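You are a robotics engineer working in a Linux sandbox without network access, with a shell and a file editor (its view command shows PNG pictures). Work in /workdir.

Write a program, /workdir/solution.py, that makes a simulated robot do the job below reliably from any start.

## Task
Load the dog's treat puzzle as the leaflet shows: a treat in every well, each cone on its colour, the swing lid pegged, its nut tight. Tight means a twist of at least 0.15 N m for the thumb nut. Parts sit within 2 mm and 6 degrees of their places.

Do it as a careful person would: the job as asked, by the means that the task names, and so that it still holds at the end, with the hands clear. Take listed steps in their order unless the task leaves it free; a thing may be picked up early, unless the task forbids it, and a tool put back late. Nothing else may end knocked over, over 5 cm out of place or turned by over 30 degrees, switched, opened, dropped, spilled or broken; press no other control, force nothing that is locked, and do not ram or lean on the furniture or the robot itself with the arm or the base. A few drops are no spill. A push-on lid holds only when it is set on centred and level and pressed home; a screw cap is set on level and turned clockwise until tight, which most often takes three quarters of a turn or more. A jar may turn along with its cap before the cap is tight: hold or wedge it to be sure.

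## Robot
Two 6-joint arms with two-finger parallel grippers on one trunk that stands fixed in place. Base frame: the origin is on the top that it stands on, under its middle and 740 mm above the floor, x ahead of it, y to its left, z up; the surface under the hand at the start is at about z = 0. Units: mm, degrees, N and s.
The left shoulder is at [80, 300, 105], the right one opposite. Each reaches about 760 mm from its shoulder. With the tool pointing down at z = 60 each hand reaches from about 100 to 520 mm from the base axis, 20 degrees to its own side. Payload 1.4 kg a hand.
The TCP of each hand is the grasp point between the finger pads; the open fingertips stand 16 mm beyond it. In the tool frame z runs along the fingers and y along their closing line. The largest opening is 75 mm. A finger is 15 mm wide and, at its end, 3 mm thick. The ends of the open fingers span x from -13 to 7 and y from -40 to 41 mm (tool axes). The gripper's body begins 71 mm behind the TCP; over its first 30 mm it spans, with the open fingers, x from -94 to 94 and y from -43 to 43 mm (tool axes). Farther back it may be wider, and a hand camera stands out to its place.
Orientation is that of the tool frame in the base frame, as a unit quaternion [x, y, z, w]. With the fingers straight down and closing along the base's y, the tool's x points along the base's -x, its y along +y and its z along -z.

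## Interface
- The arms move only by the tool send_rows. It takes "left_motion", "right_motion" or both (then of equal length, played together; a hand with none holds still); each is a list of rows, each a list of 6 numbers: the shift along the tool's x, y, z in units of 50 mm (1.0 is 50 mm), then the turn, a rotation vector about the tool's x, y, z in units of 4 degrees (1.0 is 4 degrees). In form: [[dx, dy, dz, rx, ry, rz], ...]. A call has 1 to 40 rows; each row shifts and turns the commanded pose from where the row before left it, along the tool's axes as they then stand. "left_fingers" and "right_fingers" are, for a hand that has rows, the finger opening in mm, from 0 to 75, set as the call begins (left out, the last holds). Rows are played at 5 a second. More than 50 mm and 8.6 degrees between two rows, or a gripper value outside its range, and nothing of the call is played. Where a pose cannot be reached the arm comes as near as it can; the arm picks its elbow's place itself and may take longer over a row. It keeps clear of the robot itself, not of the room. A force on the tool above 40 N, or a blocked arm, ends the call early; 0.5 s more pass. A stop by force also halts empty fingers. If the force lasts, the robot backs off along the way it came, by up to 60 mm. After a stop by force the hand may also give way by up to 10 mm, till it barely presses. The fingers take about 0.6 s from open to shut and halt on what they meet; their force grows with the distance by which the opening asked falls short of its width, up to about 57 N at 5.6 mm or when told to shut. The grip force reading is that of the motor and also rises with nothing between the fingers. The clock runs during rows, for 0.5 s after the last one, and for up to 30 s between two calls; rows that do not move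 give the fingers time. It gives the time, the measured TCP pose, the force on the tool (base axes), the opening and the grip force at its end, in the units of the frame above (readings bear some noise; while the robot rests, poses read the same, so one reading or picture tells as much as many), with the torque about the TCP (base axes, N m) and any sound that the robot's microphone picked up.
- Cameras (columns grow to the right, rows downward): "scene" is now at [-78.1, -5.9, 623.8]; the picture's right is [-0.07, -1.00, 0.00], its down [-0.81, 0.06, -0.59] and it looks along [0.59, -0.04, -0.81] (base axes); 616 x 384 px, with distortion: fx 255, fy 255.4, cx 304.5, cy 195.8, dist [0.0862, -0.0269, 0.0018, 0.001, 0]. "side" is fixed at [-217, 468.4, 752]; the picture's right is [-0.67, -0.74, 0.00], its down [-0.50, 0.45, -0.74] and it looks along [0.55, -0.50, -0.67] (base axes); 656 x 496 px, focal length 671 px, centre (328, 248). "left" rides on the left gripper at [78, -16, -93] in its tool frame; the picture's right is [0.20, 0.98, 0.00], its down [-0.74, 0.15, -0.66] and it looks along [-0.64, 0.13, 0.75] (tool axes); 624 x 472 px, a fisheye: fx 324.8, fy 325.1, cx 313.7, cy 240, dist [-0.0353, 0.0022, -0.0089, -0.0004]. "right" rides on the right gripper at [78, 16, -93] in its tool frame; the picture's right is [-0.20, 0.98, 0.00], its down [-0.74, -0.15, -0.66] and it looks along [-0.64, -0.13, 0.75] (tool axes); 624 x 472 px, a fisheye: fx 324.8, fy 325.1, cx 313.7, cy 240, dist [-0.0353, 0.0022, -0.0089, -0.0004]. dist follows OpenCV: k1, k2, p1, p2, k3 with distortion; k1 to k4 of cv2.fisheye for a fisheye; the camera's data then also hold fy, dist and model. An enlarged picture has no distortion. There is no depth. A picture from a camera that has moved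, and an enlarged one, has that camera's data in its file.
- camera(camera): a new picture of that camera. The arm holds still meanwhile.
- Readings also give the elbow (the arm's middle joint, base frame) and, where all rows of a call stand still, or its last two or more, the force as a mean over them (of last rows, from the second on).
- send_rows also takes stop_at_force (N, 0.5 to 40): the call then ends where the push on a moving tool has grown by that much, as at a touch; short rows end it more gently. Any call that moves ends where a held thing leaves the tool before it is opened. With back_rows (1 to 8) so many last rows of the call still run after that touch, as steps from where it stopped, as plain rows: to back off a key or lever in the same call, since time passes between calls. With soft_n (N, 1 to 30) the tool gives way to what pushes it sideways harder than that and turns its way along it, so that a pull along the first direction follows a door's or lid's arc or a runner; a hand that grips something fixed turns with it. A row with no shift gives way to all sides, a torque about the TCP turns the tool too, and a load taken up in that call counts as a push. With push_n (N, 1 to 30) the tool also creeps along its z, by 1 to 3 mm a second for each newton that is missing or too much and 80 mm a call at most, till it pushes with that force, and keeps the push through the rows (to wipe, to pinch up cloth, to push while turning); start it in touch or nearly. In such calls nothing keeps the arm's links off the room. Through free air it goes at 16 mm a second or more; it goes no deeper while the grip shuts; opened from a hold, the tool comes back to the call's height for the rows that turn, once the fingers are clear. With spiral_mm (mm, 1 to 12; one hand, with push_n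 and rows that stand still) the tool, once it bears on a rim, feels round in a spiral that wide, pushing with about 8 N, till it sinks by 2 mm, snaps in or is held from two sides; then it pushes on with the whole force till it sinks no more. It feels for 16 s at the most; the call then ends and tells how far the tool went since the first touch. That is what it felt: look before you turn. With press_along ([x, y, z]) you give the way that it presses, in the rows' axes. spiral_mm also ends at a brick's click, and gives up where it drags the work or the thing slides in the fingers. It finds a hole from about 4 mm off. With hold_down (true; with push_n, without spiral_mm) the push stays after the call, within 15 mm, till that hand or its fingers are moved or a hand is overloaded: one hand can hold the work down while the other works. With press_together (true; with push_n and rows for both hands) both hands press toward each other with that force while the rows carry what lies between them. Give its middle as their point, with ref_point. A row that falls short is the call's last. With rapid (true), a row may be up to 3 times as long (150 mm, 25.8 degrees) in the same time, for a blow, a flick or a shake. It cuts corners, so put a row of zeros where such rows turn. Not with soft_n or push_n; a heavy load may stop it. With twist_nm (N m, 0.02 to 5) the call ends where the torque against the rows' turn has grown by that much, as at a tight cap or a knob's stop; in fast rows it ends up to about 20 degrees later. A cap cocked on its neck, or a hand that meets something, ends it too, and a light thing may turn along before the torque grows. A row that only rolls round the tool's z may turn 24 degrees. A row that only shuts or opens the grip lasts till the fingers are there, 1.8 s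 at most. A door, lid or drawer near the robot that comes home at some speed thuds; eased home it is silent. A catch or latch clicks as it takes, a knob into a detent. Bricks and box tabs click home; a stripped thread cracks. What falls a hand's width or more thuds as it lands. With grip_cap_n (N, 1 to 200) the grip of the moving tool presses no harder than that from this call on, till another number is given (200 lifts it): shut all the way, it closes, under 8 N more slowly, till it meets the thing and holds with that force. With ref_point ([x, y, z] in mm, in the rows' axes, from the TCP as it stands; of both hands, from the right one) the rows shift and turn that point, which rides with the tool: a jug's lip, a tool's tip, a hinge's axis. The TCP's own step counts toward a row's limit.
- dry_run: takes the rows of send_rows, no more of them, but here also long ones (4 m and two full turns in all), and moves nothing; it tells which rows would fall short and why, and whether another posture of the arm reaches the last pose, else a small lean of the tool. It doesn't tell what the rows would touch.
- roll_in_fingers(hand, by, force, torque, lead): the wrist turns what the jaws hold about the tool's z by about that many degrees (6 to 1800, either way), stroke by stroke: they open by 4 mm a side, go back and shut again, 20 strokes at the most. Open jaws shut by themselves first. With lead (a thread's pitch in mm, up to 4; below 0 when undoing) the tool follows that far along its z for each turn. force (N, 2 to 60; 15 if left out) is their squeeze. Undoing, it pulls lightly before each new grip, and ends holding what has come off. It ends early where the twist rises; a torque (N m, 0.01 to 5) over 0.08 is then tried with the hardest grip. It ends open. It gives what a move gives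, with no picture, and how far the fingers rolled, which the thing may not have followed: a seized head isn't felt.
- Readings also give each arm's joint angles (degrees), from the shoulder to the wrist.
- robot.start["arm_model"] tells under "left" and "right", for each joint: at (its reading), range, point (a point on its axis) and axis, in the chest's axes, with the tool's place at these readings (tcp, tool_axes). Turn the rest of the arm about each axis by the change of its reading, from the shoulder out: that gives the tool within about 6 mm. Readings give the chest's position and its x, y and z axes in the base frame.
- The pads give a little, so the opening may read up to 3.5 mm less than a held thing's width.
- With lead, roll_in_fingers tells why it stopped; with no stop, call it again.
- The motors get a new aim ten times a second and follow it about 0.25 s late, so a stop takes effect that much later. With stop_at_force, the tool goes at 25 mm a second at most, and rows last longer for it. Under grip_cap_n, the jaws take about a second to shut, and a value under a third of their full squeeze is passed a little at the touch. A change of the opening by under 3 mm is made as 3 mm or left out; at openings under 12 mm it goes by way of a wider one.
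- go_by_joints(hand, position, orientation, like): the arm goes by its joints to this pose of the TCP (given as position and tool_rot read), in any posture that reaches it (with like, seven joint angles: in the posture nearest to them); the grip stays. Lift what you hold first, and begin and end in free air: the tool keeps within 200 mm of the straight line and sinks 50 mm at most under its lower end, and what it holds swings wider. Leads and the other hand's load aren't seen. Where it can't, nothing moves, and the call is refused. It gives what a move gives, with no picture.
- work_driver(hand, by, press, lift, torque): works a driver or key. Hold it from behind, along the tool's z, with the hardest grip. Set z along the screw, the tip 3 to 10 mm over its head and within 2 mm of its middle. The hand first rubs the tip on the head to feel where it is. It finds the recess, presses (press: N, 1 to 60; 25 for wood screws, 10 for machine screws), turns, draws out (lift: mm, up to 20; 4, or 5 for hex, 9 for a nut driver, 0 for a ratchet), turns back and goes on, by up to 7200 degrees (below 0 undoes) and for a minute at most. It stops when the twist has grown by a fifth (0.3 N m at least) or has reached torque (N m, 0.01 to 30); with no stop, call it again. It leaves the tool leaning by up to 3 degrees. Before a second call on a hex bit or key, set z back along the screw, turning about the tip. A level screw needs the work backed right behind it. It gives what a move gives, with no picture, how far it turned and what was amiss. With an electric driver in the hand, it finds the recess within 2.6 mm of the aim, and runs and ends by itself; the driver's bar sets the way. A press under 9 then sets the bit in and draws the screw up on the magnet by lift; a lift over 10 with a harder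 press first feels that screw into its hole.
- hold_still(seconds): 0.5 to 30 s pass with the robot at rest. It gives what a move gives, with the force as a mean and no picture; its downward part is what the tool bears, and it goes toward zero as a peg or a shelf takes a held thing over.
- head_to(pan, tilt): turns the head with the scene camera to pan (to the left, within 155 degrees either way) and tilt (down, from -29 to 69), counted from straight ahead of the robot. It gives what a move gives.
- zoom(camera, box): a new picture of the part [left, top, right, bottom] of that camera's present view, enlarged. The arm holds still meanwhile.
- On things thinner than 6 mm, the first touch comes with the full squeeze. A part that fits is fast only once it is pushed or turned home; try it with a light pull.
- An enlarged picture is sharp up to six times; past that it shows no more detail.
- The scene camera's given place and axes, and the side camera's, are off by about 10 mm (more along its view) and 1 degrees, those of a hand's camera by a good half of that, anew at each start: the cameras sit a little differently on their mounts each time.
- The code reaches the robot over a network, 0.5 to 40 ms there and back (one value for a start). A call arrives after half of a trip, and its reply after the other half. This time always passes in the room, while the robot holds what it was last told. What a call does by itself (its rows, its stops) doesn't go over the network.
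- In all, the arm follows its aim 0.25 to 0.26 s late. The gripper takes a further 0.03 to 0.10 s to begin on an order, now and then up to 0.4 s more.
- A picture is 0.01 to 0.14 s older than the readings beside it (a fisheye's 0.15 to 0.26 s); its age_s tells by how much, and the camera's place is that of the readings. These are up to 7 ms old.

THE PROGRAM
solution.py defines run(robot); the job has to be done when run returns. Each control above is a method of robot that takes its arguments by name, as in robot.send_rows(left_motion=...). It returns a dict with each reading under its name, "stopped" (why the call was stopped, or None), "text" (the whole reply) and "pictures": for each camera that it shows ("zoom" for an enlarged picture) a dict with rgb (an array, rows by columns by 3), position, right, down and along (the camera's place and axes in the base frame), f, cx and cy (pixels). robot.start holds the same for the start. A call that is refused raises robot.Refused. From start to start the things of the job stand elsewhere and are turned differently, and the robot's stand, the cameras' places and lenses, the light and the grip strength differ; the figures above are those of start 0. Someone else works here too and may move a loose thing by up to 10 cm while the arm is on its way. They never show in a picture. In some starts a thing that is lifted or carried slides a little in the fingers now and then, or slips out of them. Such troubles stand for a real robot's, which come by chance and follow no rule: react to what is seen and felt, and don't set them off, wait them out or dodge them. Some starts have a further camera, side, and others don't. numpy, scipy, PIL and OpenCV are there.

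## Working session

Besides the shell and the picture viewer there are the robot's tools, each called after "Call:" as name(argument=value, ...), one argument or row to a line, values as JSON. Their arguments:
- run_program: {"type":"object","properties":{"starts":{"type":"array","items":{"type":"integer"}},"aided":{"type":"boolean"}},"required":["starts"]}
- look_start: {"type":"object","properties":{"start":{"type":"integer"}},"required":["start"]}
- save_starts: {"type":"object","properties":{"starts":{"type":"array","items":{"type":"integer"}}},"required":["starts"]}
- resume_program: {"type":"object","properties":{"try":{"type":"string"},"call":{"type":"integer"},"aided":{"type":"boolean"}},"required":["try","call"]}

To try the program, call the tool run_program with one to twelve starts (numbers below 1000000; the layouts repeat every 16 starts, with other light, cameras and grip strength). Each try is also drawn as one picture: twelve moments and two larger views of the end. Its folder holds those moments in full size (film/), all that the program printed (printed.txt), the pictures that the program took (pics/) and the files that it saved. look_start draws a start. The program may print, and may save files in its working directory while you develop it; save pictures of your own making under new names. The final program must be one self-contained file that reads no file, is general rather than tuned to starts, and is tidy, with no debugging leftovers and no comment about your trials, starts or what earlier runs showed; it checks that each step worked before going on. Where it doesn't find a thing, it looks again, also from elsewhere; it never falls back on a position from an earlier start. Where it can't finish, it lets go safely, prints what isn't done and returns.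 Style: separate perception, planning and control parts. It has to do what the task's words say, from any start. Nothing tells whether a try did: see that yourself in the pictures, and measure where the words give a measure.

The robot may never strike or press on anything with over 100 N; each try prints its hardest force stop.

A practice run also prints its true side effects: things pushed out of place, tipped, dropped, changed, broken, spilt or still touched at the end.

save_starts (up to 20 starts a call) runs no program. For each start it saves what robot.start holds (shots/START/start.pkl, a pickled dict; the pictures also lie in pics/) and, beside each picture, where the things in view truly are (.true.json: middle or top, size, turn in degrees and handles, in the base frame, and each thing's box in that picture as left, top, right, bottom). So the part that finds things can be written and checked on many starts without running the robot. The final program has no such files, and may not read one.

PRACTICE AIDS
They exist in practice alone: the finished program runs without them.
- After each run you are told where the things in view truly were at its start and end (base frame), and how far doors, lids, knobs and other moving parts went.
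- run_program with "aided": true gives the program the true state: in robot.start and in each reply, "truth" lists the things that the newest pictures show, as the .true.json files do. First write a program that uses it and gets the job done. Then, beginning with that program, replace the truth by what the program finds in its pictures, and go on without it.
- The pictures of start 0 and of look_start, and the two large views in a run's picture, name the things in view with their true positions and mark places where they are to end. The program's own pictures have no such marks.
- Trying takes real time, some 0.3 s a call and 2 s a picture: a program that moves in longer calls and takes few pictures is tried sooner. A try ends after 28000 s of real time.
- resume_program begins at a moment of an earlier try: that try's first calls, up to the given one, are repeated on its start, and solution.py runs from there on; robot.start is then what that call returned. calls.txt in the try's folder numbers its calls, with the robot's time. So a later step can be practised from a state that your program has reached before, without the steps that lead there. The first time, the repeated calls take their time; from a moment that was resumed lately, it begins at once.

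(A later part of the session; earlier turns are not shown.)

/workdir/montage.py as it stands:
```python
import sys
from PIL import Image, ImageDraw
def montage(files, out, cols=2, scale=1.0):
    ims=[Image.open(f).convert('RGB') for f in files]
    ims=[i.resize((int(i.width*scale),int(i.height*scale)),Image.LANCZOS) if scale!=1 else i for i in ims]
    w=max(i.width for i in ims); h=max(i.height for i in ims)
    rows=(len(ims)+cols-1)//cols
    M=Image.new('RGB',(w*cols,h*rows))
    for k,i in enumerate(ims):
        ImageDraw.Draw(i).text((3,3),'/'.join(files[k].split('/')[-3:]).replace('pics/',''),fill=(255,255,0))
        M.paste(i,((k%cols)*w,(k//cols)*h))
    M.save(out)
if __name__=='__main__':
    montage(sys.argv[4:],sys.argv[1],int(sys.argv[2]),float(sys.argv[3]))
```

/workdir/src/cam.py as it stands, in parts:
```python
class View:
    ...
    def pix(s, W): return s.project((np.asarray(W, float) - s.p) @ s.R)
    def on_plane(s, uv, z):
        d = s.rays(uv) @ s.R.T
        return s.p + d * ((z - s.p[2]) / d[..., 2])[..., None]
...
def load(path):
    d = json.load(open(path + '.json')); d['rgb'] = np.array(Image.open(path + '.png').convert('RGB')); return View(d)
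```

View /workdir/start0/pics/000_scene.png

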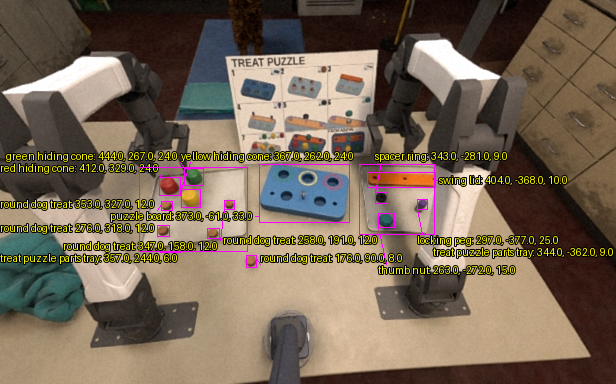

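View /workdir/tmp/m2.png

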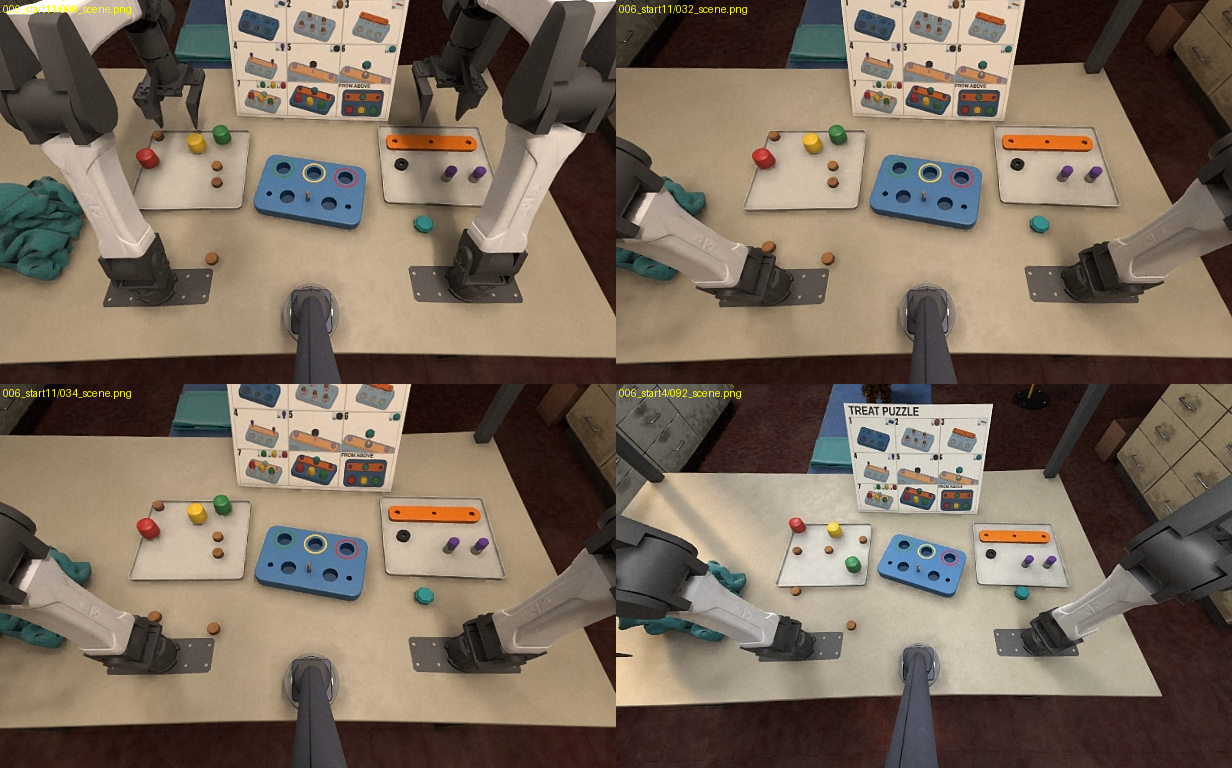

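```bash
cd /workdir && python3 -c "
import pickle,json
st=pickle.load(open('shots/0/start.pkl','rb'))
print(st.keys())
print(json.dumps(st['arm_model']['left']))
"; cat shots/0/pics/000_scene.true.json | head -c 5000; ls shots/0/pics; cat runs/006_start4/printed.txt | head -50
```

```text
dict_keys(['stopped', 'text', 'time_s', 'left_position', 'left_tool_rot', 'left_ft_force', 'left_moment', 'left_gripper_width', 'left_grasp_force', 'left_joint angles', 'left_elbow', 'right_position', 'right_tool_rot', 'right_ft_force', 'right_moment', 'right_gripper_width', 'right_grasp_force', 'right_joint angles', 'right_elbow', 'chest position', 'chest axes', 'head pan, tilt', 'pictures', 'arm_model'])
{"at": [0.4, 25.56, 0.0, 77.99, 77.63, 89.54, 0.36], "range": [[-148.0, 173.0], [-88.0, 118.0], [0.0, 0.0], [2.0, 175.0], [-88.0, 88.0], [2.0, 178.0], [-118.0, 118.0]], "point": [[60.0, 300.0, -40.9], [80.0, 299.8, 0.0], [80.0, 299.8, 0.0], [193.9, 299.0, 238.2], [446.1, 297.3, 239.1], [484.1, 297.1, 164.3], [443.9, 297.1, 129.8]], "axis": [[0.0, 0.0, -1.0], [0.0069, 1.0, 0.0], [0.0, 0.0, 0.0], [0.0069, 1.0, 0.0], [0.0069, 1.0, 0.0], [0.9998, -0.0069, -0.0207], [0.0207, 0.0079, 0.9998]], "slides": [false, false, false, false, false, false, false], "tcp": [397.2, 296.0, -0.2], "tool_axes": [[-0.9998, 0.0006, 0.0207], [0.0004, 1.0, -0.0079], [-0.0207, -0.0079, -0.9998]]}
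{"time_s": 0.0, "things": [{"name": "puzzle board", "centre": [373.0, -61.0, 33.0], "size": [244.0, 156.0, 65.0], "yaw": 75.0, "tilt": 0, "foot_top_z": [0.0, 65.0], "box": [259, 164, 349, 222]}, {"name": "round dog treat", "centre": [276.0, 318.0, 12.0], "size": [25.0, 25.0, 15.0], "yaw": -85.0, "tilt": 0, "foot_top_z": [4.0, 19.0], "box": [157, 225, 169, 236]}, {"name": "round dog treat", "centre": [176.0, 90.0, 8.0], "size": [25.0, 25.0, 15.0], "yaw": 75.0, "tilt": 0, "foot_top_z": [0.0, 15.0], "box": [246, 255, 256, 267]}, {"name": "round dog treat", "centre": [258.0, 191.0, 12.0], "size": [25.0, 25.0, 15.0], "yaw": 173.0, "tilt": 0, "foot_top_z": [4.0, 19.0], "box": [207, 228, 219, 238]}, {"name": "round dog treat", "centre": [347.0, 158.0, 12.0], "size": [25.0, 25.0, 15.0], "yaw": -3.0, "tilt": 0, "foot_top_z": [4.0, 19.0], "box": [224, 200, 234, 209]}, {"name": "round dog treat", "centre": [353.0, 327.0, 12.0], "size": [25.0, 25.0, 15.0], "yaw": 6.0, "tilt": 0, "foot_top_z": [4.0, 19.0], "box": [161, 201, 172, 210]}, {"name": "red hiding cone", "centre": [412.0, 329.0, 24.0], "size": [44.0, 44.0, 40.0], "yaw": -85.0, "tilt": 0, "foot_top_z": [4.0, 44.0], "box": [159, 177, 180, 195]}, {"name": "yellow hiding cone", "centre": [367.0, 262.0, 24.0], "size": [44.0, 44.0, 40.0], "yaw": -87.0, "tilt": 0, "foot_top_z": [4.0, 44.0], "box": [181, 189, 200, 207]}, {"name": "green hiding cone", "centre": [444.0, 267.0, 24.0], "size": [44.0, 44.0, 40.0], "yaw": -180.0, "tilt": 0, "foot_top_z": [4.0, 44.0], "box": [184, 168, 203, 185]}, {"name": "swing lid", "centre": [404.0, -368.0, 10.0], "size": [220.0, 45.0, 11.0], "yaw": -96.0, "tilt": 0, "foot_top_z": [4.0, 15.0], "box": [367, 172, 435, 187]}, {"name": "spacer ring", "centre": [343.0, -281.0, 9.0], "size": [32.0, 32.0, 10.0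], "yaw": -96.0, "tilt": 0, "foot_top_z": [4.0, 14.0], "box": [375, 192, 387, 203]}, {"name": "locking peg", "centre": [297.0, -377.0, 25.0], "size": [22.0, 22.0, 42.0], "yaw": -96.0, "tilt": 0, "foot_top_z": [4.0, 46.0], "box": [417, 199, 427, 209]}, {"name": "locking peg", "centre": [290.0, -438.0, 25.0], "size": [22.0, 22.0, 42.0], "yaw": -96.0, "tilt": 0, "foot_top_z": [4.0, 46.0]}, {"name": "thumb nut", "centre": [263.0, -272.0, 15.0], "size": [40.0, 40.0, 21.0], "yaw": 110.0, "tilt": 0, "foot_top_z": [4.0, 25.0], "box": [378, 213, 394, 227]}, {"name": "treat puzzle parts tray", "centre": [357.0, 244.0, 6.0], "size": [260.0, 240.0, 12.0], "yaw": -85.0, "tilt": 0, "foot_top_z": [0.0, 12.0], "box": [139, 167, 247, 251]}, {"name": "treat puzzle parts tray", "centre": [344.0, -362.0, 9.0], "size": [260.0, 240.0, 18.0], "yaw": -96.0, "tilt": 0, "foot_top_z": [0.0, 18.0], "box": [359, 164, 434, 234]}]}000_left.json
000_left.png
000_left.true.json
000_right.json
000_right.png
000_right.true.json
000_scene.json
000_scene.png
000_scene.true.json
000_side.json
000_side.png
000_side.true.json
left 75 74.9
left 40 40.0
left 0 0.0
right 75 74.9
right 40 40.0
right 0 0.0
[141, 333, 24] 0 0 [-22.15 -29.71 149.59  60.13  90.     0.01] 7 left hand would fall short: row 6, 7 (row 6: the arm would meet the robot's body; short by 25.0 mm and 0.0 degrees; no clear posture reaches the last pose from here; it does with the tool turned by [12.0, 28.0, 0.0] degrees about the base axes)
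[141, 333, 24] 0 90 [-48.89 -40.31 153.66  66.65  90.    63.27] 8 left hand would fall short: row 7, 8 (row 7: the arm would meet the robot's body; short by 12.0 mm and 9.0 degrees; no clear posture reaches the last pose from here)
[141, 333, 24] 10 0 [-22.16 -16.96 145.2   61.76  90.     0.01] 7 left hand would fall short: row 6, 7 (row 6: the arm would meet the robot's body; short by 6.0 mm and 1.0 degrees; no clear posture reaches the last pose from here; it does with the tool turned by [-11.0, 28.0, 0.0] degrees about the base axes)
[141, 333, 24] 20 0 [-22.16  -5.03 140.68  64.35  90.     0.01] 7 left hand would fall short: row 7 (row 7: the arm would meet the robot's body; short by 34.0 mm and 0.0 degrees; no clear posture reaches the last pose from here; it does with the tool turned by [-26.0, 12.0, 7.0] degrees about the base axes)
[141, 333, 24] 30 0 [-22.16   6.22 136.15  67.64  89.99   0.  ] 7 left hand would fall short: row 7 (row 7: the arm would meet the robot's body; short by 16.0 mm and 0.0 degrees; no clear posture reaches the last pose from here; it does with the tool turned by [-13.0, 6.0, 5.0] degrees about the base axes)
[141, 333, 24] 15 60 [-51.8  -17.6  147.55  63.07  82.48  29.51] 7 left hand would fall short: row 7 (row 7: the arm would meet the robot's body; short by 29.0 mm and 0.0 degrees; no clear posture reaches the last pose from here; it does with the tool turned by [-18.0, 23.0, -6.0] degrees about the base axes)
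[141, 333, 24] 20 45 [-46.04  -8.79 143.74  63.8   82.92  19.96] 7 left hand would fall short: row 7 (row 7: the arm would meet the robot's body; short by 12.0 mm and 0.0 degrees; no clear posture reaches the last pose from here; it does with the tool turned by [-6.0, 13.0, -4.0] degrees about the base axes)
[9, 224, 24] 0 0 [123.88 -28.5  149.02  59.49  90.     0.01] 10 left hand would fall short: row 6, 7, 8, 9, 10 (row 6: the arm would meet the robot's body; short by 51.0 mm and 14.0 degrees; no clear posture reaches the last pose from here)
[9, 224, 24] 0 90 [ 98.17 -39.1  153.27  65.83  90.    64.3 ] 11 left hand would fall short: row 6, 7, 8, 9, 10, 11 (row 6: the arm would meet the robot's body; short by 51.0 mm and 14.0 degrees; no clear posture reaches the last pose from here)
[9, 224, 24] 10 0 [123.87 -15.9  144.49  61.41  90.     0.01] 10 left hand would fall short: row 6, 7, 8, 9, 10 (row 6: the arm would meet the robot's body; short by 51.0 mm and 14.0 degrees; no clear posture reaches the last pose from here)
[9, 224, 24] 20 0 [123.87  -4.1  139.84  64.26  90.     0.01] 10 left hand would fall short: row 6, 7, 8, 9, 10 (row 6: the arm would meet the robot's body; short by 51.0 mm and 14.0 degrees; no clear posture reaches the last pose from here)
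[9, 224, 24] 30 0 [123.87   7.03 135.21  67.76  89.99   0.  ] 10 left hand would fall short: row 6, 7, 8, 9, 10 (row 6: the arm would meet the robot's body; short by 51.0 mm and 14.0 degrees; no clear posture reaches the last pose from here)
[9, 224, 24] 15 60 [ 94.98 -16.68 146.94  62.66  82.31  30.25] 10 left hand would fall short: row 6, 7, 8, 9, 10 (row 6: the arm would meet the robot's body; short by 51.0 mm and 14.0 degrees; no clear posture reaches the last pose from here)
[9, 224, 24] 20 45 [100.53  -7.92 143.02  63.59  82.74  20.47] 10 left hand would fall short: row 6, 7, 8, 9, 10 (row 6: the arm would meet the robot's body; short by 51.0 mm and 14.0 degrees; no clear posture reaches the last pose from here)
[113, 205, 24] 0 0 [ 60.85 -23.55 146.46  57.09  90.     0.01] 6 left hand would fall short: row 5, 6 (row 5: the arm would meet the robot's body; short by 6.0 mm and 0.0 degrees; no clear posture reaches the last pose from here; it does with the tool turned by [26.0, 15.0, 0.0] degrees about the base axes)
[113, 205, 24] 0 90 [ 38.8  -34.03 151.43  62.6   90.    67.96] 8 left hand would fall short: row 8 (row 8: the arm would meet the robot's body; short by 45.0 mm and 0.0 degrees; no clear posture reaches the last pose from here)
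[113, 205, 24] 10 0 [ 60.85 -11.53 141.32  60.21  90.     0.01] 6 left hand would fall short: row 6 (row 6: the arm would meet the robot's body; short by 33.0 mm and 0.0 degrees; no clear posture reaches the last pose from here; it does with the tool turned by [14.0, -4.0, -2.0] degrees about the base axes)
[113, 205, 24] 20 0 [ 60.85  -0.26 136.18  64.08  90.     0.  ] 6 left hand would fall short: row 6 (row 6: the arm would meet the robot's body; short by 13.0 mm and 0.0 degrees; no clear posture reaches the last pose from here; it does with the tool turned by [4.0, 14.0, 4.0] degrees about the base axes)
[113, 205, 24] 30 0 [ 60.85  10.42 131.14  68.44  90.     0.  ] 6 every row is in reach
[113, 205, 24] 15 60 [ 34.8  -12.85 144.23  61.15  81.69  33.04] 7 every row is in reach
[113, 205, 24] 20 45 [ 39.56  -4.28 139.82  62.88  82.09  22.43] 7 every row is in reach
```

```bash
cd /workdir && ls runs/002_start0/pics runs/003_start1 runs/004_start0/pics | head -80; python3 montage.py tmp/m.png 3 0.8 runs/006_start4/pics/027*.png runs/006_start4/pics/033*.png runs/006_start4/pics/038*.png runs/006_start4/pics/044*.png runs/006_start4/pics/052*.png runs/006_start4/pics/057*.png; cat tmp/fit5.py
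```

```text
runs/002_start0/pics:
000_left.json
000_left.png
000_right.json
000_right.png
000_scene.json
000_scene.png
000_side.json
000_side.png
001_zoom.json
001_zoom.png
002_zoom.json
002_zoom.png
003_zoom.json
003_zoom.png
004_zoom.json
004_zoom.png
005_zoom.json
005_zoom.png
006_zoom.json
006_zoom.png
007_zoom.json
007_zoom.png
008_zoom.json
008_zoom.png
009_zoom.json
009_zoom.png

runs/003_start1:
pics

runs/004_start0/pics:
000_left.json
000_left.png
000_right.json
000_right.png
000_scene.json
000_scene.png
000_side.json
000_side.png
001_zoom.json
001_zoom.png
009_right.json
009_right.png
010_zoom.json
010_zoom.png
035_right.json
035_right.png
038_right.json
038_right.png
039_zoom.json
039_zoom.png
041_right.json
041_right.png
042_zoom.json
042_zoom.png
043_zoom.json
043_zoom.png
for f in('base','geo','cam','part'): exec(open(f'src/{f}.py').read())
import glob
from scipy.optimize import least_squares
def tip(view,guess,up):
    img=cv2.GaussianBlur(view.img,(0,0),.8); px=view.f[0]/135
    g=img.max(2)+2*np.maximum(img[...,2]-img[...,0],0)
    Y,X=np.mgrid[:g.shape[0],:g.shape[1]]
    near=np.hypot(X-guess[0],Y-guess[1])<22*px
    dark=np.percentile(g[near],3); m=((g<dark*1.25+.25*(np.percentile(g[near],70)-dark))&near).astype(np.uint8)
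    m=cv2.morphologyEx(m,cv2.MORPH_OPEN,np.ones((3,3)))
    n,lab,st,_=cv2.connectedComponentsWithStats(m); k=1+np.argmax(st[1:,4]); pts=np.c_[X[lab==k],Y[lab==k]]
    s=pts@up; e=np.sort(s)[-4:].mean(); sel=pts[s>e-1.2*px]; c=sel.mean(0); c=c+up*(e-c@up)
    im=view.rgb.copy(); im[(lab==k)&(cv2.erode((lab==k).astype(np.uint8),np.ones((3,3)))==0)]=255; x,y=c.astype(int); CR.append(cv2.resize(im[y-20:y+40,x-25:x+25],None,fx=2,fy=2))
    return c
CR=[]
for run in('006_start4','006_start11','006_start27'):
    Z=sorted(glob.glob(f'runs/{run}/pics/*_zoom.png'))[:6]
    for side,zs in(('left',Z[:3]),('right',Z[3:])):
        st=pickle.load(open('shots/%d/start.pkl'%(int(run[9:])%16),'rb')); M0=inv(frame(pose(st,side)[1],pose(st,side)[0]))@View(st['pictures'][side]).T
        rays=[];ys=[]
        for z,w in zip(zs,(75,40,0)):
            v=load(z[:-4])
            for s in((-1,1) if w else (0,)):
                a=v.project(apply(inv(M0),[[2,s*(w/2+1),16],[2,s*(w/2+1),17]])); up=(a[1]-a[0])/np.linalg.norm(a[1]-a[0])
                rays.append(M0[:3,:3]@v.rays(tip(v,a[0],up))); ys.append([s*w/2,s])
        rays=np.array(rays); ys=np.array(ys)
        def res(x):
            P=np.c_[0*ys[:,0],ys[:,0]+ys[:,1]*x[3],16+0*ys[:,0]]-x[:3]
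            return np.cross(P,rays).ravel()
        s=least_squares(res,np.r_[M0[:3,3],1.])
        # zoom vs fisheye
        n=int(zs[0].split('/')[-1][:3]); F=load(f'runs/{run}/pics/{n-1:03d}_{side}'); v=load(zs[0][:-4])
        Y,X=np.mgrid[120:320:.5,190:440:.5]; uv=v.project(F.rays(np.stack([X,Y],-1))).astype(np.float32)
        A=cv2.remap(cv2.GaussianBlur(v.img.mean(2),(0,0),1),uv[...,0],uv[...,1],cv2.INTER_LINEAR); Bm=cv2.remap(F.img.mean(2),X.astype(np.float32),Y.astype(np.float32),cv2.INTER_LINEAR)
        W=np.eye(2,3,dtype=np.float32); cv2.findTransformECC(A,Bm,W,cv2.MOTION_AFFINE,(3,100,1e-6),None,3)
        print(run,side,'cam-nominal (cam axes)',M0[:3,:3].T@(s.x[:3]-M0[:3,3]),'tool',s.x[:3]-M0[:3,3],'half',s.x[3].round(2),'res',np.abs(s.fun).max().round(2),'| shift',(W@[250,200,1]-[250,200])/2,np.diag(W).round(4).tolist(), v.f[0])
print(M0)

Image.fromarray(np.vstack([np.hstack(CR[:15]),np.hstack(CR[15:])])).save('tmp/m.png')
```

View /workdir/tmp/m.png

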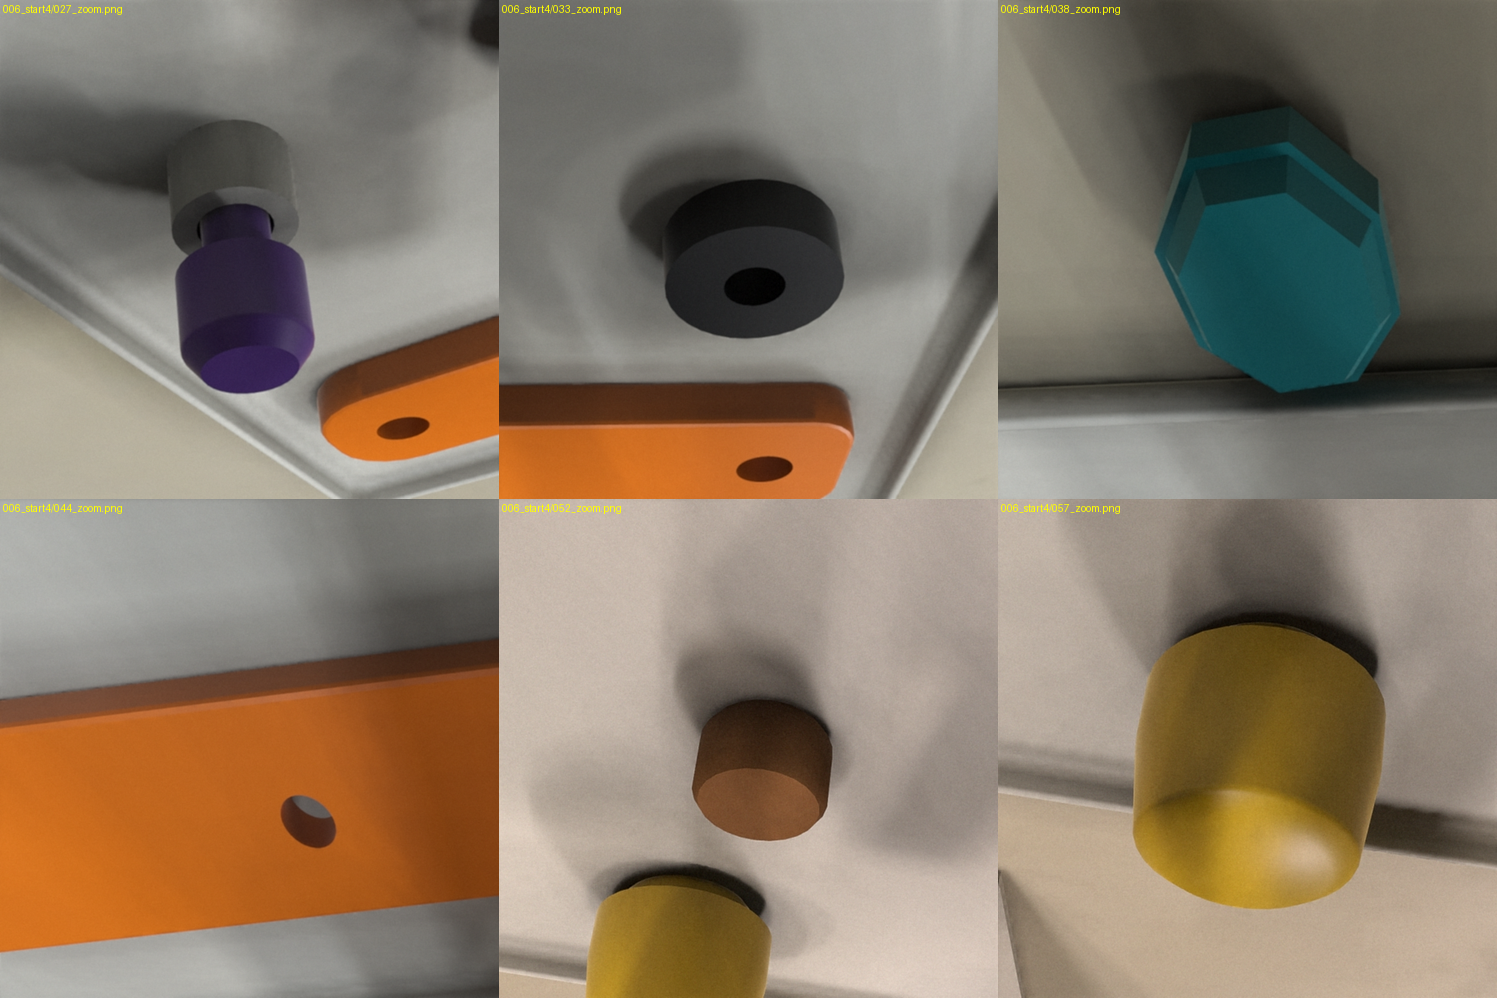

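```bash
cd /workdir && mkdir -p prog && cat > prog/a_geometry.py <<'EOF'
"""Loads the dog's treat puzzle: treats, swing lid, pegs, spacer, thumb nut and cones, in the leaflet's order."""
from dataclasses import dataclass, field

import cv2
import numpy as np
from scipy.ndimage import gaussian_filter1d
from scipy.spatial.transform import Rotation

# ======================================================================================================================
# Geometry. Poses are 4 x 4 matrices; lengths are in mm and angles in degrees.
# ======================================================================================================================

UP = np.array([0.0, 0.0, 1.0])


def turn(vector):
    """The pose, or stack of poses, that turns about the origin by a rotation vector."""
    vector = np.asarray(vector, float)
    out = np.tile(np.eye(4), vector.shape[:-1] + (1, 1))
    out[..., :3, :3] = Rotation.from_rotvec(vector.reshape(-1, 3), degrees=True).as_matrix().reshape(out[..., :3, :3].shape)
    return out


def about(axis, angle):
    return turn(np.multiply.outer(angle, np.eye(3)["xyz".index(axis)]))


def shift(*vector):
    vector = np.asarray(vector[0] if len(vector) == 1 else vector, float)
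    out = np.tile(np.eye(4), vector.shape[:-1] + (1, 1))
    out[..., :3, 3] = vector
    return out


def pose_of(axes, position):
    out = shift(position)
    out[:3, :3] = Rotation.from_matrix(np.asarray(axes, float).T).as_matrix()
    return out


def nudge(six):
    return shift(six[:3]) @ turn(six[3:6])


def moved(pose, six):
    """The pose shifted, and turned about its own origin, along the axes that it is given in."""
    out = turn(six[3:6]) @ pose
    out[:3, 3] = pose[:3, 3] + six[:3]
    return out


def rotation_of(pose):
    return Rotation.from_matrix(pose[..., :3, :3]).as_rotvec(degrees=True)


def gap(target, pose):
    """The six numbers with which moved() takes the pose to the target."""
    return np.r_[target[:3, 3] - pose[:3, 3], rotation_of(target[:3, :3] @ pose[:3, :3].T)]


def inv(pose):
    return np.linalg.inv(pose)


def apply(pose, points):
    return np.asarray(points, float) @ np.swapaxes(pose[..., :3, :3], -1, -2) + (
        pose[:3, 3] if pose.ndim == 2 else pose[..., None, :3, 3])


def yaw_of(pose):
    return np.degrees(np.arctan2(pose[1, 0], pose[0, 0]))


def lean_of(pose):
    return np.degrees(np.arccos(np.clip(pose[2, 2], -1, 1)))


def norm(vectors):
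    return np.linalg.norm(vectors, axis=-1)


def unit(vectors):
    return vectors / (norm(vectors)[..., None] + 1e-12)


def wrap(angle, period=360):
    return (angle + period / 2) % period - period / 2


def ramp(x, zero, one):
    return np.clip((x - zero) / (one - zero), 0, 1)


def solve(residuals, spread, scale=None, rounds=5):
    """Least squares from zero, with a prior spread on each unknown; residuals far beyond scale are ignored."""
    prior = np.diag(1 / np.asarray(spread, float) ** 2)
    x = np.zeros(len(prior))
    for _ in range(rounds):
        r = residuals(x)
        jacobian = np.stack([(residuals(x + step) - r) / 1e-3 for step in 1e-3 * np.eye(len(x))], 1)
        weight = np.ones(len(r)) if scale is None else 1 / (scale * (1 + (r / scale) ** 2)) ** 2
        x -= np.linalg.solve(jacobian.T @ (jacobian * weight[:, None]) + prior, jacobian.T @ (weight * r) + prior @ x)
    return x, residuals(x)


EOF
cat > prog/kin.py <<'EOF'
DOWN = about("y", 180.0)


class Kinematics:
    """One arm as the robot describes it: a swivel, three pitch joints, a wrist yaw and a roll."""

    def __init__(self, start, side):
        model, chest = start["arm_model"][side], np.array(start["chest position"])
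        real = [i for i, axis in enumerate(model["axis"]) if any(axis)]
        self.zero = np.array(model["at"])[real]
        self.limits = np.array(model["range"])[real]
        self.points = np.array(model["point"])[real] + chest
        self.axes = unit(np.array(model["axis"])[real])
        self.tool = pose_of(model["tool_axes"], model["tcp"] + chest)
        self.base = self.points[0] * [1, 1, 0]
        square = np.r_[0, self.zero[1:4], 90, 0]
        square[3] += rotation_of(DOWN @ inv(self.forward(square)))[1]
        links = self.links(square)
        self.points = np.array([apply(link, point) for link, point in zip(links, self.points)])
        self.axes = np.array([link[:3, :3] @ axis for link, axis in zip(links, self.axes)])
        self.tool, self.zero = links[-1] @ self.tool, square

    def links(self, joints):
        out, pose = [], np.eye(4)
        for point, axis, angle in zip(self.points, self.axes, np.moveaxis(joints - self.zero, -1, 0)):
            pose = pose @ shift(point) @ turn(np.multiply.outer(angle, axis)) @ shift(-point)
            out.append(pose)
        return out

    def forward(self, joints):
        return self.links(joints)[-1] @ self.tool

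    def inverse(self, poses):
        """Elbow-up joint angles for a pose or a stack of poses; beyond its reach the elbow comes out past its limit."""
        wrist = np.r_[self.points[5, :2], self.points[4, 2]]
        motion = poses.reshape(-1, 4, 4) @ inv(self.tool)
        at = apply(motion, wrist[None])[:, 0] - self.base
        swivel = np.degrees(np.arctan2(at[:, 1], at[:, 0]))
        pitch, yaw, roll = Rotation.from_matrix((about("z", -swivel) @ motion)[:, :3, :3]).as_euler("YXZ", True).T
        shoulder, elbow, knuckle, centre = (np.vstack([self.points[1:4], wrist]) - self.base) @ [1, 0, -1j]
        upper, fore = elbow - shoulder, knuckle - elbow
        span = norm(at[:, :2]) - 1j * at[:, 2] - (centre - knuckle) * np.exp(1j * np.radians(pitch)) - shoulder
        bend = np.arccos(np.clip((abs(span) ** 2 - abs(upper) ** 2 - abs(fore) ** 2) / (2 * abs(upper * fore)), -1, 1))
        bend -= np.angle(fore / upper)
        lift = np.angle(span / (upper + fore * np.exp(1j * bend)))
        lift, bend = np.degrees(lift), np.degrees(bend)
        joints = self.zero + np.stack([-swivel, lift, bend, pitch - lift - bend, yaw, roll], 1)
        return joints.reshape(poses.shape[:-2] + (6,))

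    def margin(self, joints):
        return np.minimum(joints - self.limits[:, 0], self.limits[:, 1] - joints).min(-1)


EOF
cat > tmp/t1.py <<'EOF'
exec(open('prog/a_geometry.py').read()); exec(open('prog/kin.py').read())
import pickle
np.set_printoptions(precision=3, suppress=True, linewidth=160)
for s in (0,5):
  st=pickle.load(open(f'shots/{s}/start.pkl','rb'))
  for side in('left','right'):
    K=Kinematics(st,side); print(K.zero,K.points.round(1).tolist(),K.axes.round(4).tolist(),K.tool[:3,3])
    q=np.array([[20,30,80,60,100,40],[-50,10,120,70,70,-90.]]); print(K.inverse(K.forward(q))-q)
print(st['left_position'],st['left_tool_rot'],{k:v for k,v in st['pictures']['left'].items() if k!='rgb'})
EOF
python3 tmp/t1.py
cat > exp/e4.py <<'EOF'
np.set_printoptions(precision=2, suppress=True, linewidth=160)
def run(robot):
    side='left'; K=Kinematics(robot.start,side)
    def rd(r): return shift(r[side+'_position'])@turn(Rotation.from_quat(r[side+'_tool_rot']).as_rotvec(degrees=True))
    S=dict(cmd=rd(robot.start))
    def send(path):
        rows=[]
        for T in path:
            d=inv(S['cmd'])@T; rows.append(list(d[:3,3]/50)+list(rotation_of(d)/4)); S['cmd']=T
        r=robot.send_rows(left_motion=rows); S['r']=r; return rd(r)
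    def line(T,n): g=gap(T,S['cmd']); return [moved(S['cmd'],g*k/n) for k in range(1,n+1)]
    T0=shift(330,80,70)@about('z',-40.)@DOWN
    send(line(shift(0,0,30)@T0,12)); send(line(T0,3)+[T0]*3); q0=K.inverse(T0)
    # joint hysteresis
    for amp in (1,):
      for dq in list(np.arange(0,1.61,.2))+list(np.arange(1.4,-1.61,-.2)):
        d=dq*np.array([1,-.5,-.5,1,1,1]); T=K.forward(q0+d); P=send([T]*3); print('%.1f'%dq,K.inverse(P)-K.inverse(T),np.array(S['r']['left_ft_force']))
    rng=np.random.default_rng(0)
    for name,A,per,n in (('plain',0,2,3),('w1',1.,1,12),('w2',1.,2,20),('w3',.6,2,16)):
        E=[]
        for k in range(10):
            T=shift(rng.uniform(-4,4,3))@T0; q=K.inverse(T)
            path=[K.forward(q+A*np.array([.7,.6,-.8,1,1.5,1.5])*(1-i/n)*(-1)**(i//per)) for i in range(n)]+[T]*2
            E.append(gap(send(path),T))
        print(name,np.mean(E,0),np.std(E,0))
EOF
cat prog/a_geometry.py prog/kin.py exp/e4.py > solution.py
```

```text
[ 0.    25.56  77.99  76.447 90.     0.   ] [[60.1, 300.0, 64.0], [80.1, 299.9, 104.9], [194.0, 299.9, 343.1], [446.2, 300.0, 344.0], [485.7, 300.1, 270.0], [446.3, 300.1, 234.7]] [[0.0, 0.0, -1.0], [-0.0001, 1.0, 0.0], [-0.0001, 1.0, 0.0], [-0.0001, 1.0, -0.0], [1.0, 0.0001, -0.0001], [-0.0, 0.0, 1.0]] [402.269 299.966 103.733]
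[[-0.009 -0.    -0.    -0.    -0.001 -0.01 ]
 [-0.012  0.     0.     0.001  0.002 -0.01 ]]
[ 0.    25.55  74.05  80.401 90.     0.   ] [[60.1, -300.0, 64.0], [80.1, -299.9, 104.9], [194.0, -299.9, 343.1], [445.5, -300.0, 361.4], [485.0, -300.0, 287.4], [445.6, -300.0, 252.1]] [[0.0, 0.0, 1.0], [-0.0, 1.0, 0.0], [-0.0, 1.0, 0.0], [-0.0, 1.0, 0.0], [-1.0, -0.0, 0.0], [0.0, 0.0, -1.0]] [ 401.56  -300.018  121.055]
[[-39.999  -0.001  -0.001   0.002 -19.999 -79.998]
 [100.002   0.      0.004  -0.004  39.999 180.001]]
[ 0.    25.57  76.08  78.346 90.     0.   ] [[60.0, 299.9, 64.1], [80.0, 299.9, 105.0], [194.0, 299.8, 343.2], [446.0, 299.9, 352.4], [485.5, 299.9, 278.4], [446.0, 299.9, 243.2]] [[0.0, 0.0, -1.0], [0.0001, 1.0, 0.0], [0.0001, 1.0, 0.0], [0.0001, 1.0, -0.0], [1.0, -0.0001, 0.0001], [0.0, -0.0001, 1.0]] [402.01  299.925 112.128]
[[ 0.001 -0.001  0.002 -0.005  0.     0.002]
 [-0.     0.003 -0.003  0.007  0.006 -0.003]]
[ 0.   26.58 73.25 80.17 90.    0.  ] [[60.0, -300.1, 64.1], [80.0, -300.0, 105.0], [198.1, -300.1, 341.1], [449.8, -300.1, 358.4], [489.2, -300.1, 284.4], [449.8, -300.1, 249.1]] [[0.0, 0.0, 1.0], [-0.0, 1.0, 0.0], [-0.0, 1.0, 0.0], [-0.0, 1.0, 0.0], [-1.0, 0.0001, -0.0001], [-0.0, -0.0, -1.0]] [ 405.791 -300.093  118.14 ]
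[[-40.002  -0.001   0.     -0.    -20.001 -80.003]
 [ 99.997   0.001   0.002  -0.001  39.997 179.999]]
[398.0, 296.6, 112.9] [0.0, 1.0, -0.003, -0.009] {'position': array([321.8, 282. , 207.6]), 'right': array([-0.201,  0.98 , -0.003]), 'down': array([0.75 , 0.156, 0.643]), 'along': array([ 0.631,  0.127, -0.765]), 'f': 324.8, 'cx': 313.7, 'cy': 240.0, 'fy': 325.1, 'dist': array([-0.035,  0.002, -0.009, -0.   ]), 'model': 'fisheye', 'age_s': 0.159}
```

Call:
run_program(
  starts=[0],
  aided=true,
)

```text
start 0: the program ran to its end; ended at 172 s after 67 calls; force stops 0; side effects: none; picture: runs/007_start0/film.png
truly, at the start (base frame, mm): puzzle board middle [373.0, -61.0, 33.0], turned 75.0 degrees; round dog treat middle [276.0, 318.0, 12.0], turned -85.0 degrees; round dog treat middle [176.0, 90.0, 8.0], turned 75.0 degrees; round dog treat middle [258.0, 191.0, 12.0], turned 173.0 degrees; round dog treat middle [347.0, 158.0, 12.0], turned -3.0 degrees; round dog treat middle [353.0, 327.0, 12.0], turned 6.0 degrees; red hiding cone middle [412.0, 329.0, 24.0], turned -85.0 degrees; yellow hiding cone middle [367.0, 262.0, 24.0], turned -87.0 degrees; green hiding cone middle [444.0, 267.0, 24.0], turned -180.0 degrees; swing lid middle [404.0, -368.0, 10.0], turned -96.0 degrees; spacer ring middle [343.0, -281.0, 9.0], turned -96.0 degrees; locking peg middle [297.0, -377.0, 25.0], turned -96.0 degrees; locking peg middle [290.0, -438.0, 25.0], turned -96.0 degrees; thumb nut middle [263.0, -272.0, 15.0], turned 110.0 degrees; treat puzzle parts tray middle [357.0, 244.0, 6.0], turned -85.0 degrees; treat puzzle parts tray middle [344.0, -362.0, 9.0], turned -96.0 degrees
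truly, at the end (base frame, mm): puzzle board middle [373.0, -61.0, 33.0], turned 75.0 degrees; round dog treat middle [276.0, 318.0, 12.0], turned -85.0 degrees; round dog treat middle [176.0, 90.0, 8.0], turned 75.0 degrees; round dog treat middle [258.0, 191.0, 12.0], turned 173.0 degrees; round dog treat middle [347.0, 158.0, 12.0], turned -3.0 degrees; round dog treat middle [353.0, 327.0, 12.0], turned 6.0 degrees; red hiding cone middle [412.0, 329.0, 24.0], turned -85.0 degrees; yellow hiding cone middle [367.0, 262.0, 24.0], turned -87.0 degrees; green hiding cone middle [444.0, 267.0, 24.0], turned -180.0 degrees; swing lid middle [404.0, -368.0, 10.0], turned -96.0 degrees; spacer ring middle [343.0, -281.0, 9.0], turned -96.0 degrees; locking peg middle [297.0, -377.0, 25.0], turned -96.0 degrees; locking peg middle [290.0, -438.0, 25.0], turned -96.0 degrees; thumb nut middle [263.0, -272.0, 15.0], turned 110.0 degrees; treat puzzle parts tray middle [344.0, -362.0, 9.0], turned -96.0 degrees; treat puzzle parts tray middle [357.0, 244.0, 6.0], turned -85.0 degrees
0.0 [-0.12 -0.55  0.28 -0.17 -0.21  0.  ] [ 0.4  0.3 -0.3]
0.2 [-0.31 -0.47  0.38 -0.35 -0.41 -0.19] [-0.8  1.2  0.1]
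0.4 [-0.37 -0.34  0.36 -0.42 -0.5  -0.25] [-0.2  1.1 -0.5]
0.6 [-0.37 -0.24  0.11 -0.28 -0.7  -0.35] [-0.6  1.  -0.5]
0.8 [-0.09 -0.02 -0.06 -0.09 -0.25 -0.23] [ 0.7 -0.4  0.2]
1.0 [-0.21  0.07  0.02 -0.16 -0.49 -0.35] [ 0.   0.1 -0.6]
1.2 [-0.11  0.04  0.36 -0.55 -0.29 -0.35] [ 2.1 -0.8 -0.6]
1.4 [-0.16  0.11  0.38 -0.53 -0.53 -0.29] [ 1.2  1.  -0.3]
1.6 [-0.09  0.25  0.43 -0.59 -0.41 -0.32] [ 0.1 -1.1  0.4]
1.4 [ 0.07  0.18  0.3  -0.4  -0.21 -0.16] [1.2 0.2 0.4]
1.2 [ 0.09  0.09  0.23 -0.24 -0.01  0.1 ] [-0.2 -0.4 -0.8]
1.0 [ 0.28  0.01  0.12 -0.05  0.19  0.3 ] [-1.9 -0.3 -0.1]
0.8 [ 0.29 -0.17  0.36 -0.3   0.22  0.3 ] [-0.2 -0.7 -0.3]
0.6 [ 0.25 -0.33  0.38 -0.16  0.42  0.27] [ 0.6 -0.7  0.2]
0.4 [ 0.04 -0.38  0.24 -0.02  0.15  0.16] [-0.7 -0.1  0.9]
0.2 [ 0.16 -0.26 -0.01  0.25  0.42  0.28] [-0.5  0.9  0. ]
0.0 [ 0.31 -0.32 -0.18  0.32  0.55  0.43] [ 0.4 -0.9  0.3]
-0.2 [ 0.13 -0.4  -0.07  0.18  0.42  0.36] [-0.5 -0.8  1. ]
-0.4 [ 0.24 -0.41 -0.03  0.15  0.62  0.47] [-0.4 -0.4  0.7]
-0.6 [ 0.18 -0.38  0.06 -0.12  0.39  0.41] [0.2 0.  0.9]
-0.8 [ 0.38 -0.42 -0.05  0.04  0.59  0.61] [-0.1 -0.4  1. ]
-1.0 [ 0.28 -0.46 -0.06 -0.17  0.39  0.55] [ 0.2 -0.9  0.5]
-1.2 [ 0.33 -0.46  0.02 -0.15  0.55  0.61] [ 0.2 -0.1  0.6]
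-1.4 [ 0.14 -0.19 -0.    0.05  0.24  0.01] [-1.2  0.8  0.3]
-1.6 [ 0.22 -0.36  0.01  0.07  0.37  0.24] [-0.4 -0.1  0.4]
plain [-0.08 -0.42 -0.07 -0.29 -0.03  0.02] [0.72 0.94 1.92 0.23 0.28 0.03]
w1 [-0.29 -0.52 -0.87 -0.01  0.07 -0.03] [0.38 0.33 0.64 0.11 0.08 0.07]
w2 [-0.38 -0.7  -0.92 -0.23  0.01 -0.07] [0.3  0.65 0.42 0.18 0.09 0.15]
w3 [-0.5  -0.63 -1.4  -0.38  0.04 -0.13] [0.4  0.38 0.74 0.09 0.14 0.11]
```

```bash
cd /workdir
cat > tmp/rect2.py <<'EOF'
for f in('geo','cam'): exec(open(f'src/{f}.py').read())
ims=[]
for s in range(16):
    v=load(f'shots/{s}/pics/000_scene'); T=json.load(open(f'shots/{s}/pics/000_scene.true.json'))['things']
    X,Y=np.meshgrid(np.arange(760,60,-2.5),np.arange(480,-480,-2.5),indexing='ij')
    uv=v.pix(np.stack([X,Y,0*X],-1)).astype(np.float32)
    im=cv2.remap(v.rgb,uv[...,0],uv[...,1],cv2.INTER_LINEAR)
    for x in(400,500,600): im[int((760-x)/2.5),::4]=(0,255,0)
    cv2.putText(im,str(s),(5,20),0,.7,(255,255,0),2); ims.append(im)
Image.fromarray(np.vstack([np.hstack(ims[i:i+4]) for i in range(0,16,4)])).save('tmp/m.png')
EOF
python3 tmp/rect2.py
```

```text
(no output)
```

View /workdir/tmp/m.png

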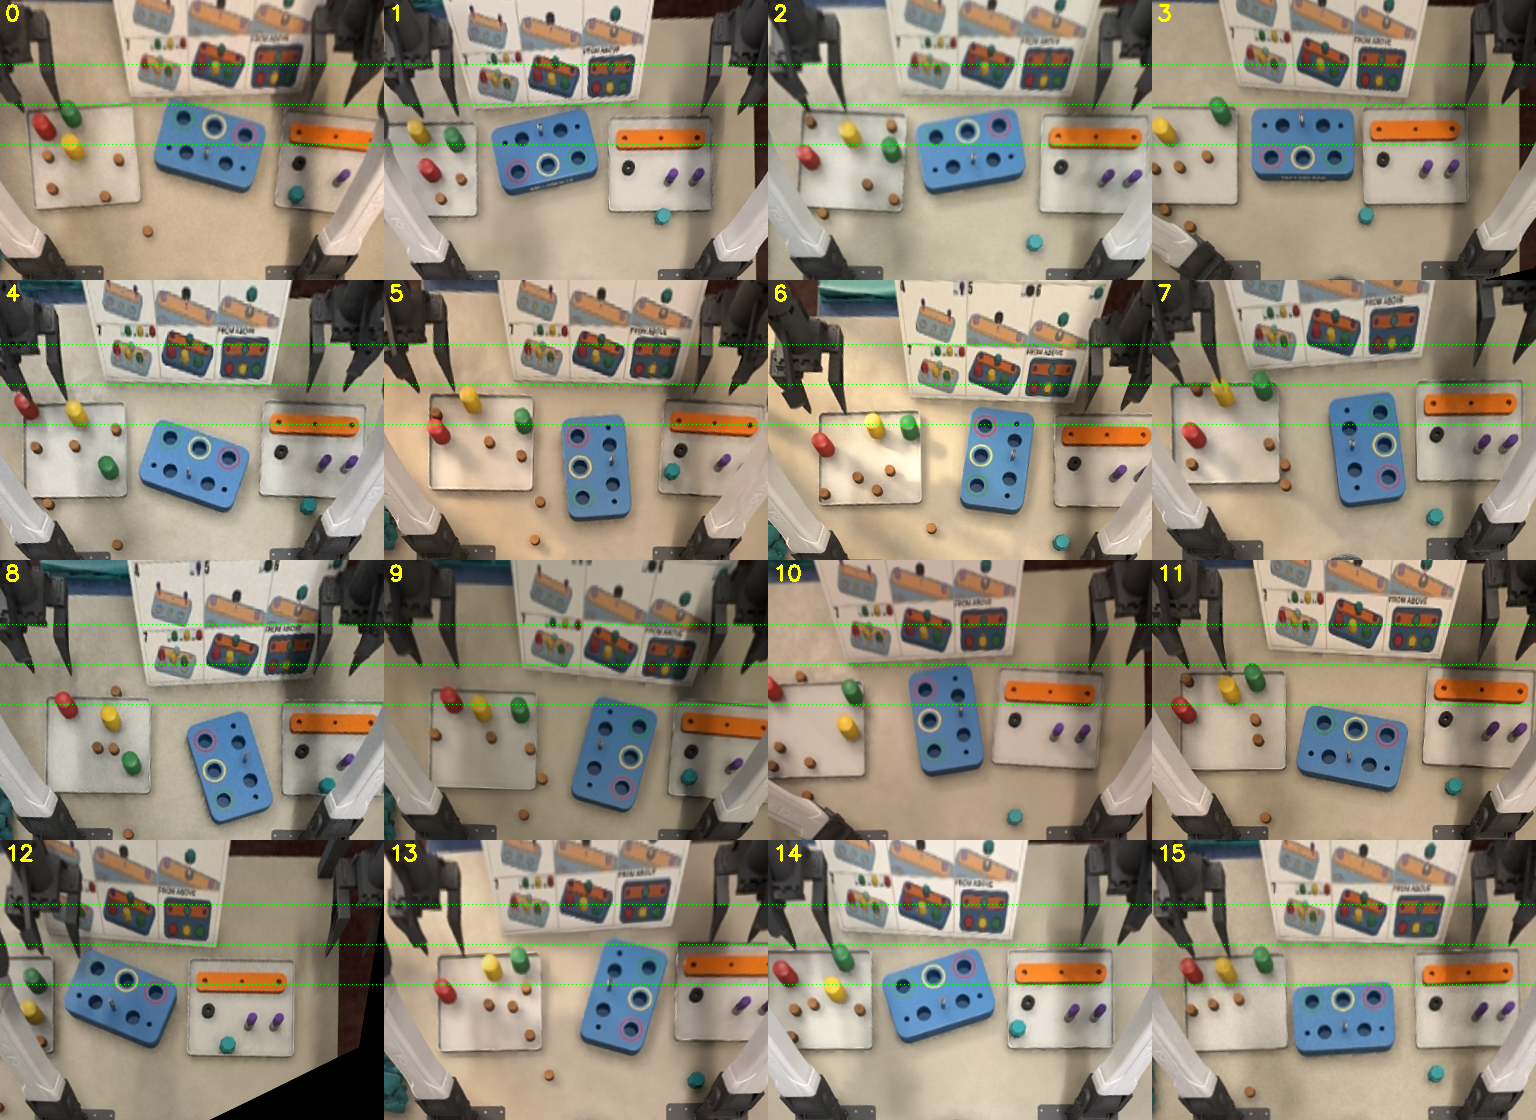

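```bash
cd /workdir && python3 - <<'EOF'
from PIL import Image
a=Image.open('shots/4/pics/000_scene.png').convert('RGB'); b=Image.open('shots/4/pics/000_side.png').convert('RGB')
im=Image.new('RGB',(616+656,496)); im.paste(a,(0,0)); im.paste(b,(616,0)); im.save('tmp/m.png')
EOF
```

```text
(no output)
```

View /workdir/tmp/m.png

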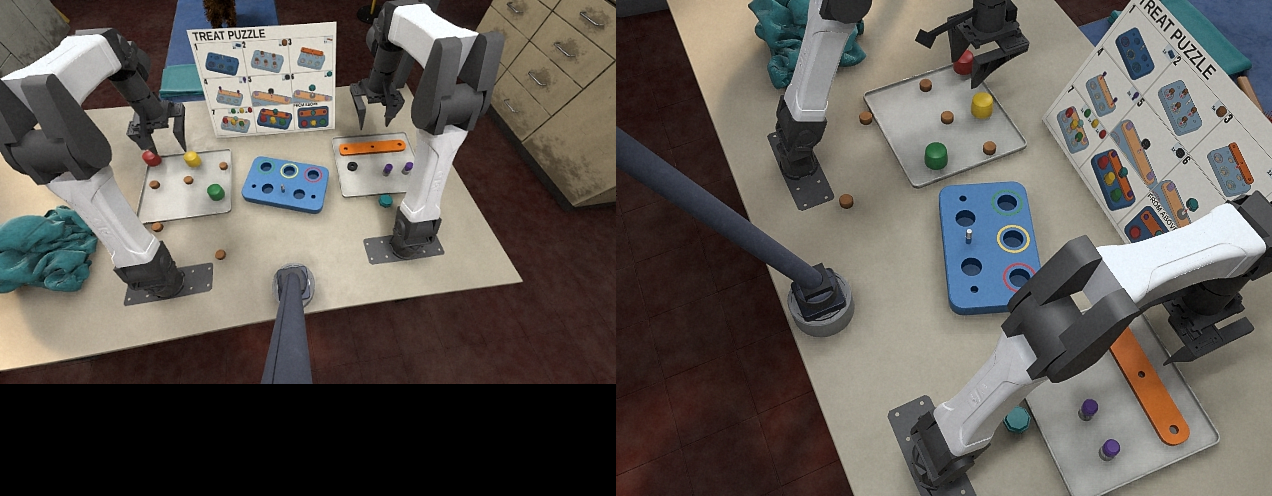

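```bash
cd /workdir && python3 - <<'EOF'
for f in('geo','cam'): exec(open(f'src/{f}.py').read())
v=load('shots/4/pics/000_scene')
b=v.on_plane(np.array([[217,138],[334,131.]]),0); print(b,np.linalg.norm(b[0]-b[1]))
for z in range(200,360,20):
    t=v.on_plane(np.array([[187,31],[336,22.]]),z); print(z,t[:,:2].round().tolist(),np.linalg.norm(t[0]-t[1]).round(), np.degrees(np.arctan2((t-b)[:,0].mean(),z)).round())
s=load('shots/4/pics/000_side'); print(s.on_plane(np.array([[1043-616,121.]]),0))
print(v.on_plane(np.array([[124,288],[128,305],[213,289],[211,264],[363,241],[369,263],[443,253.]]),0).round())
EOF
```

```text
[[ 506.21  214.06    0.  ]
 [ 486.8  -192.84    0.  ]] 407.36799222621227
200 [[762.0, 246.0], [759.0, -227.0]] 472.0 53.0
220 [[721.0, 233.0], [718.0, -216.0]] 450.0 45.0
240 [[680.0, 221.0], [677.0, -206.0]] 427.0 37.0
260 [[639.0, 209.0], [636.0, -195.0]] 404.0 28.0
280 [[597.0, 196.0], [595.0, -185.0]] 381.0 20.0
300 [[556.0, 184.0], [554.0, -174.0]] 358.0 11.0
320 [[515.0, 172.0], [513.0, -164.0]] 335.0 3.0
340 [[474.0, 159.0], [472.0, -153.0]] 313.0 -4.0
[[517.75 196.94   0.  ]]
[[  51.  407.    0.]
 [  12.  389.    0.]
 [  16.  200.    0.]
 [  77.  209.    0.]
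 [  83. -193.    0.]
 [  25. -193.    0.]
 [  28. -388.    0.]]
```

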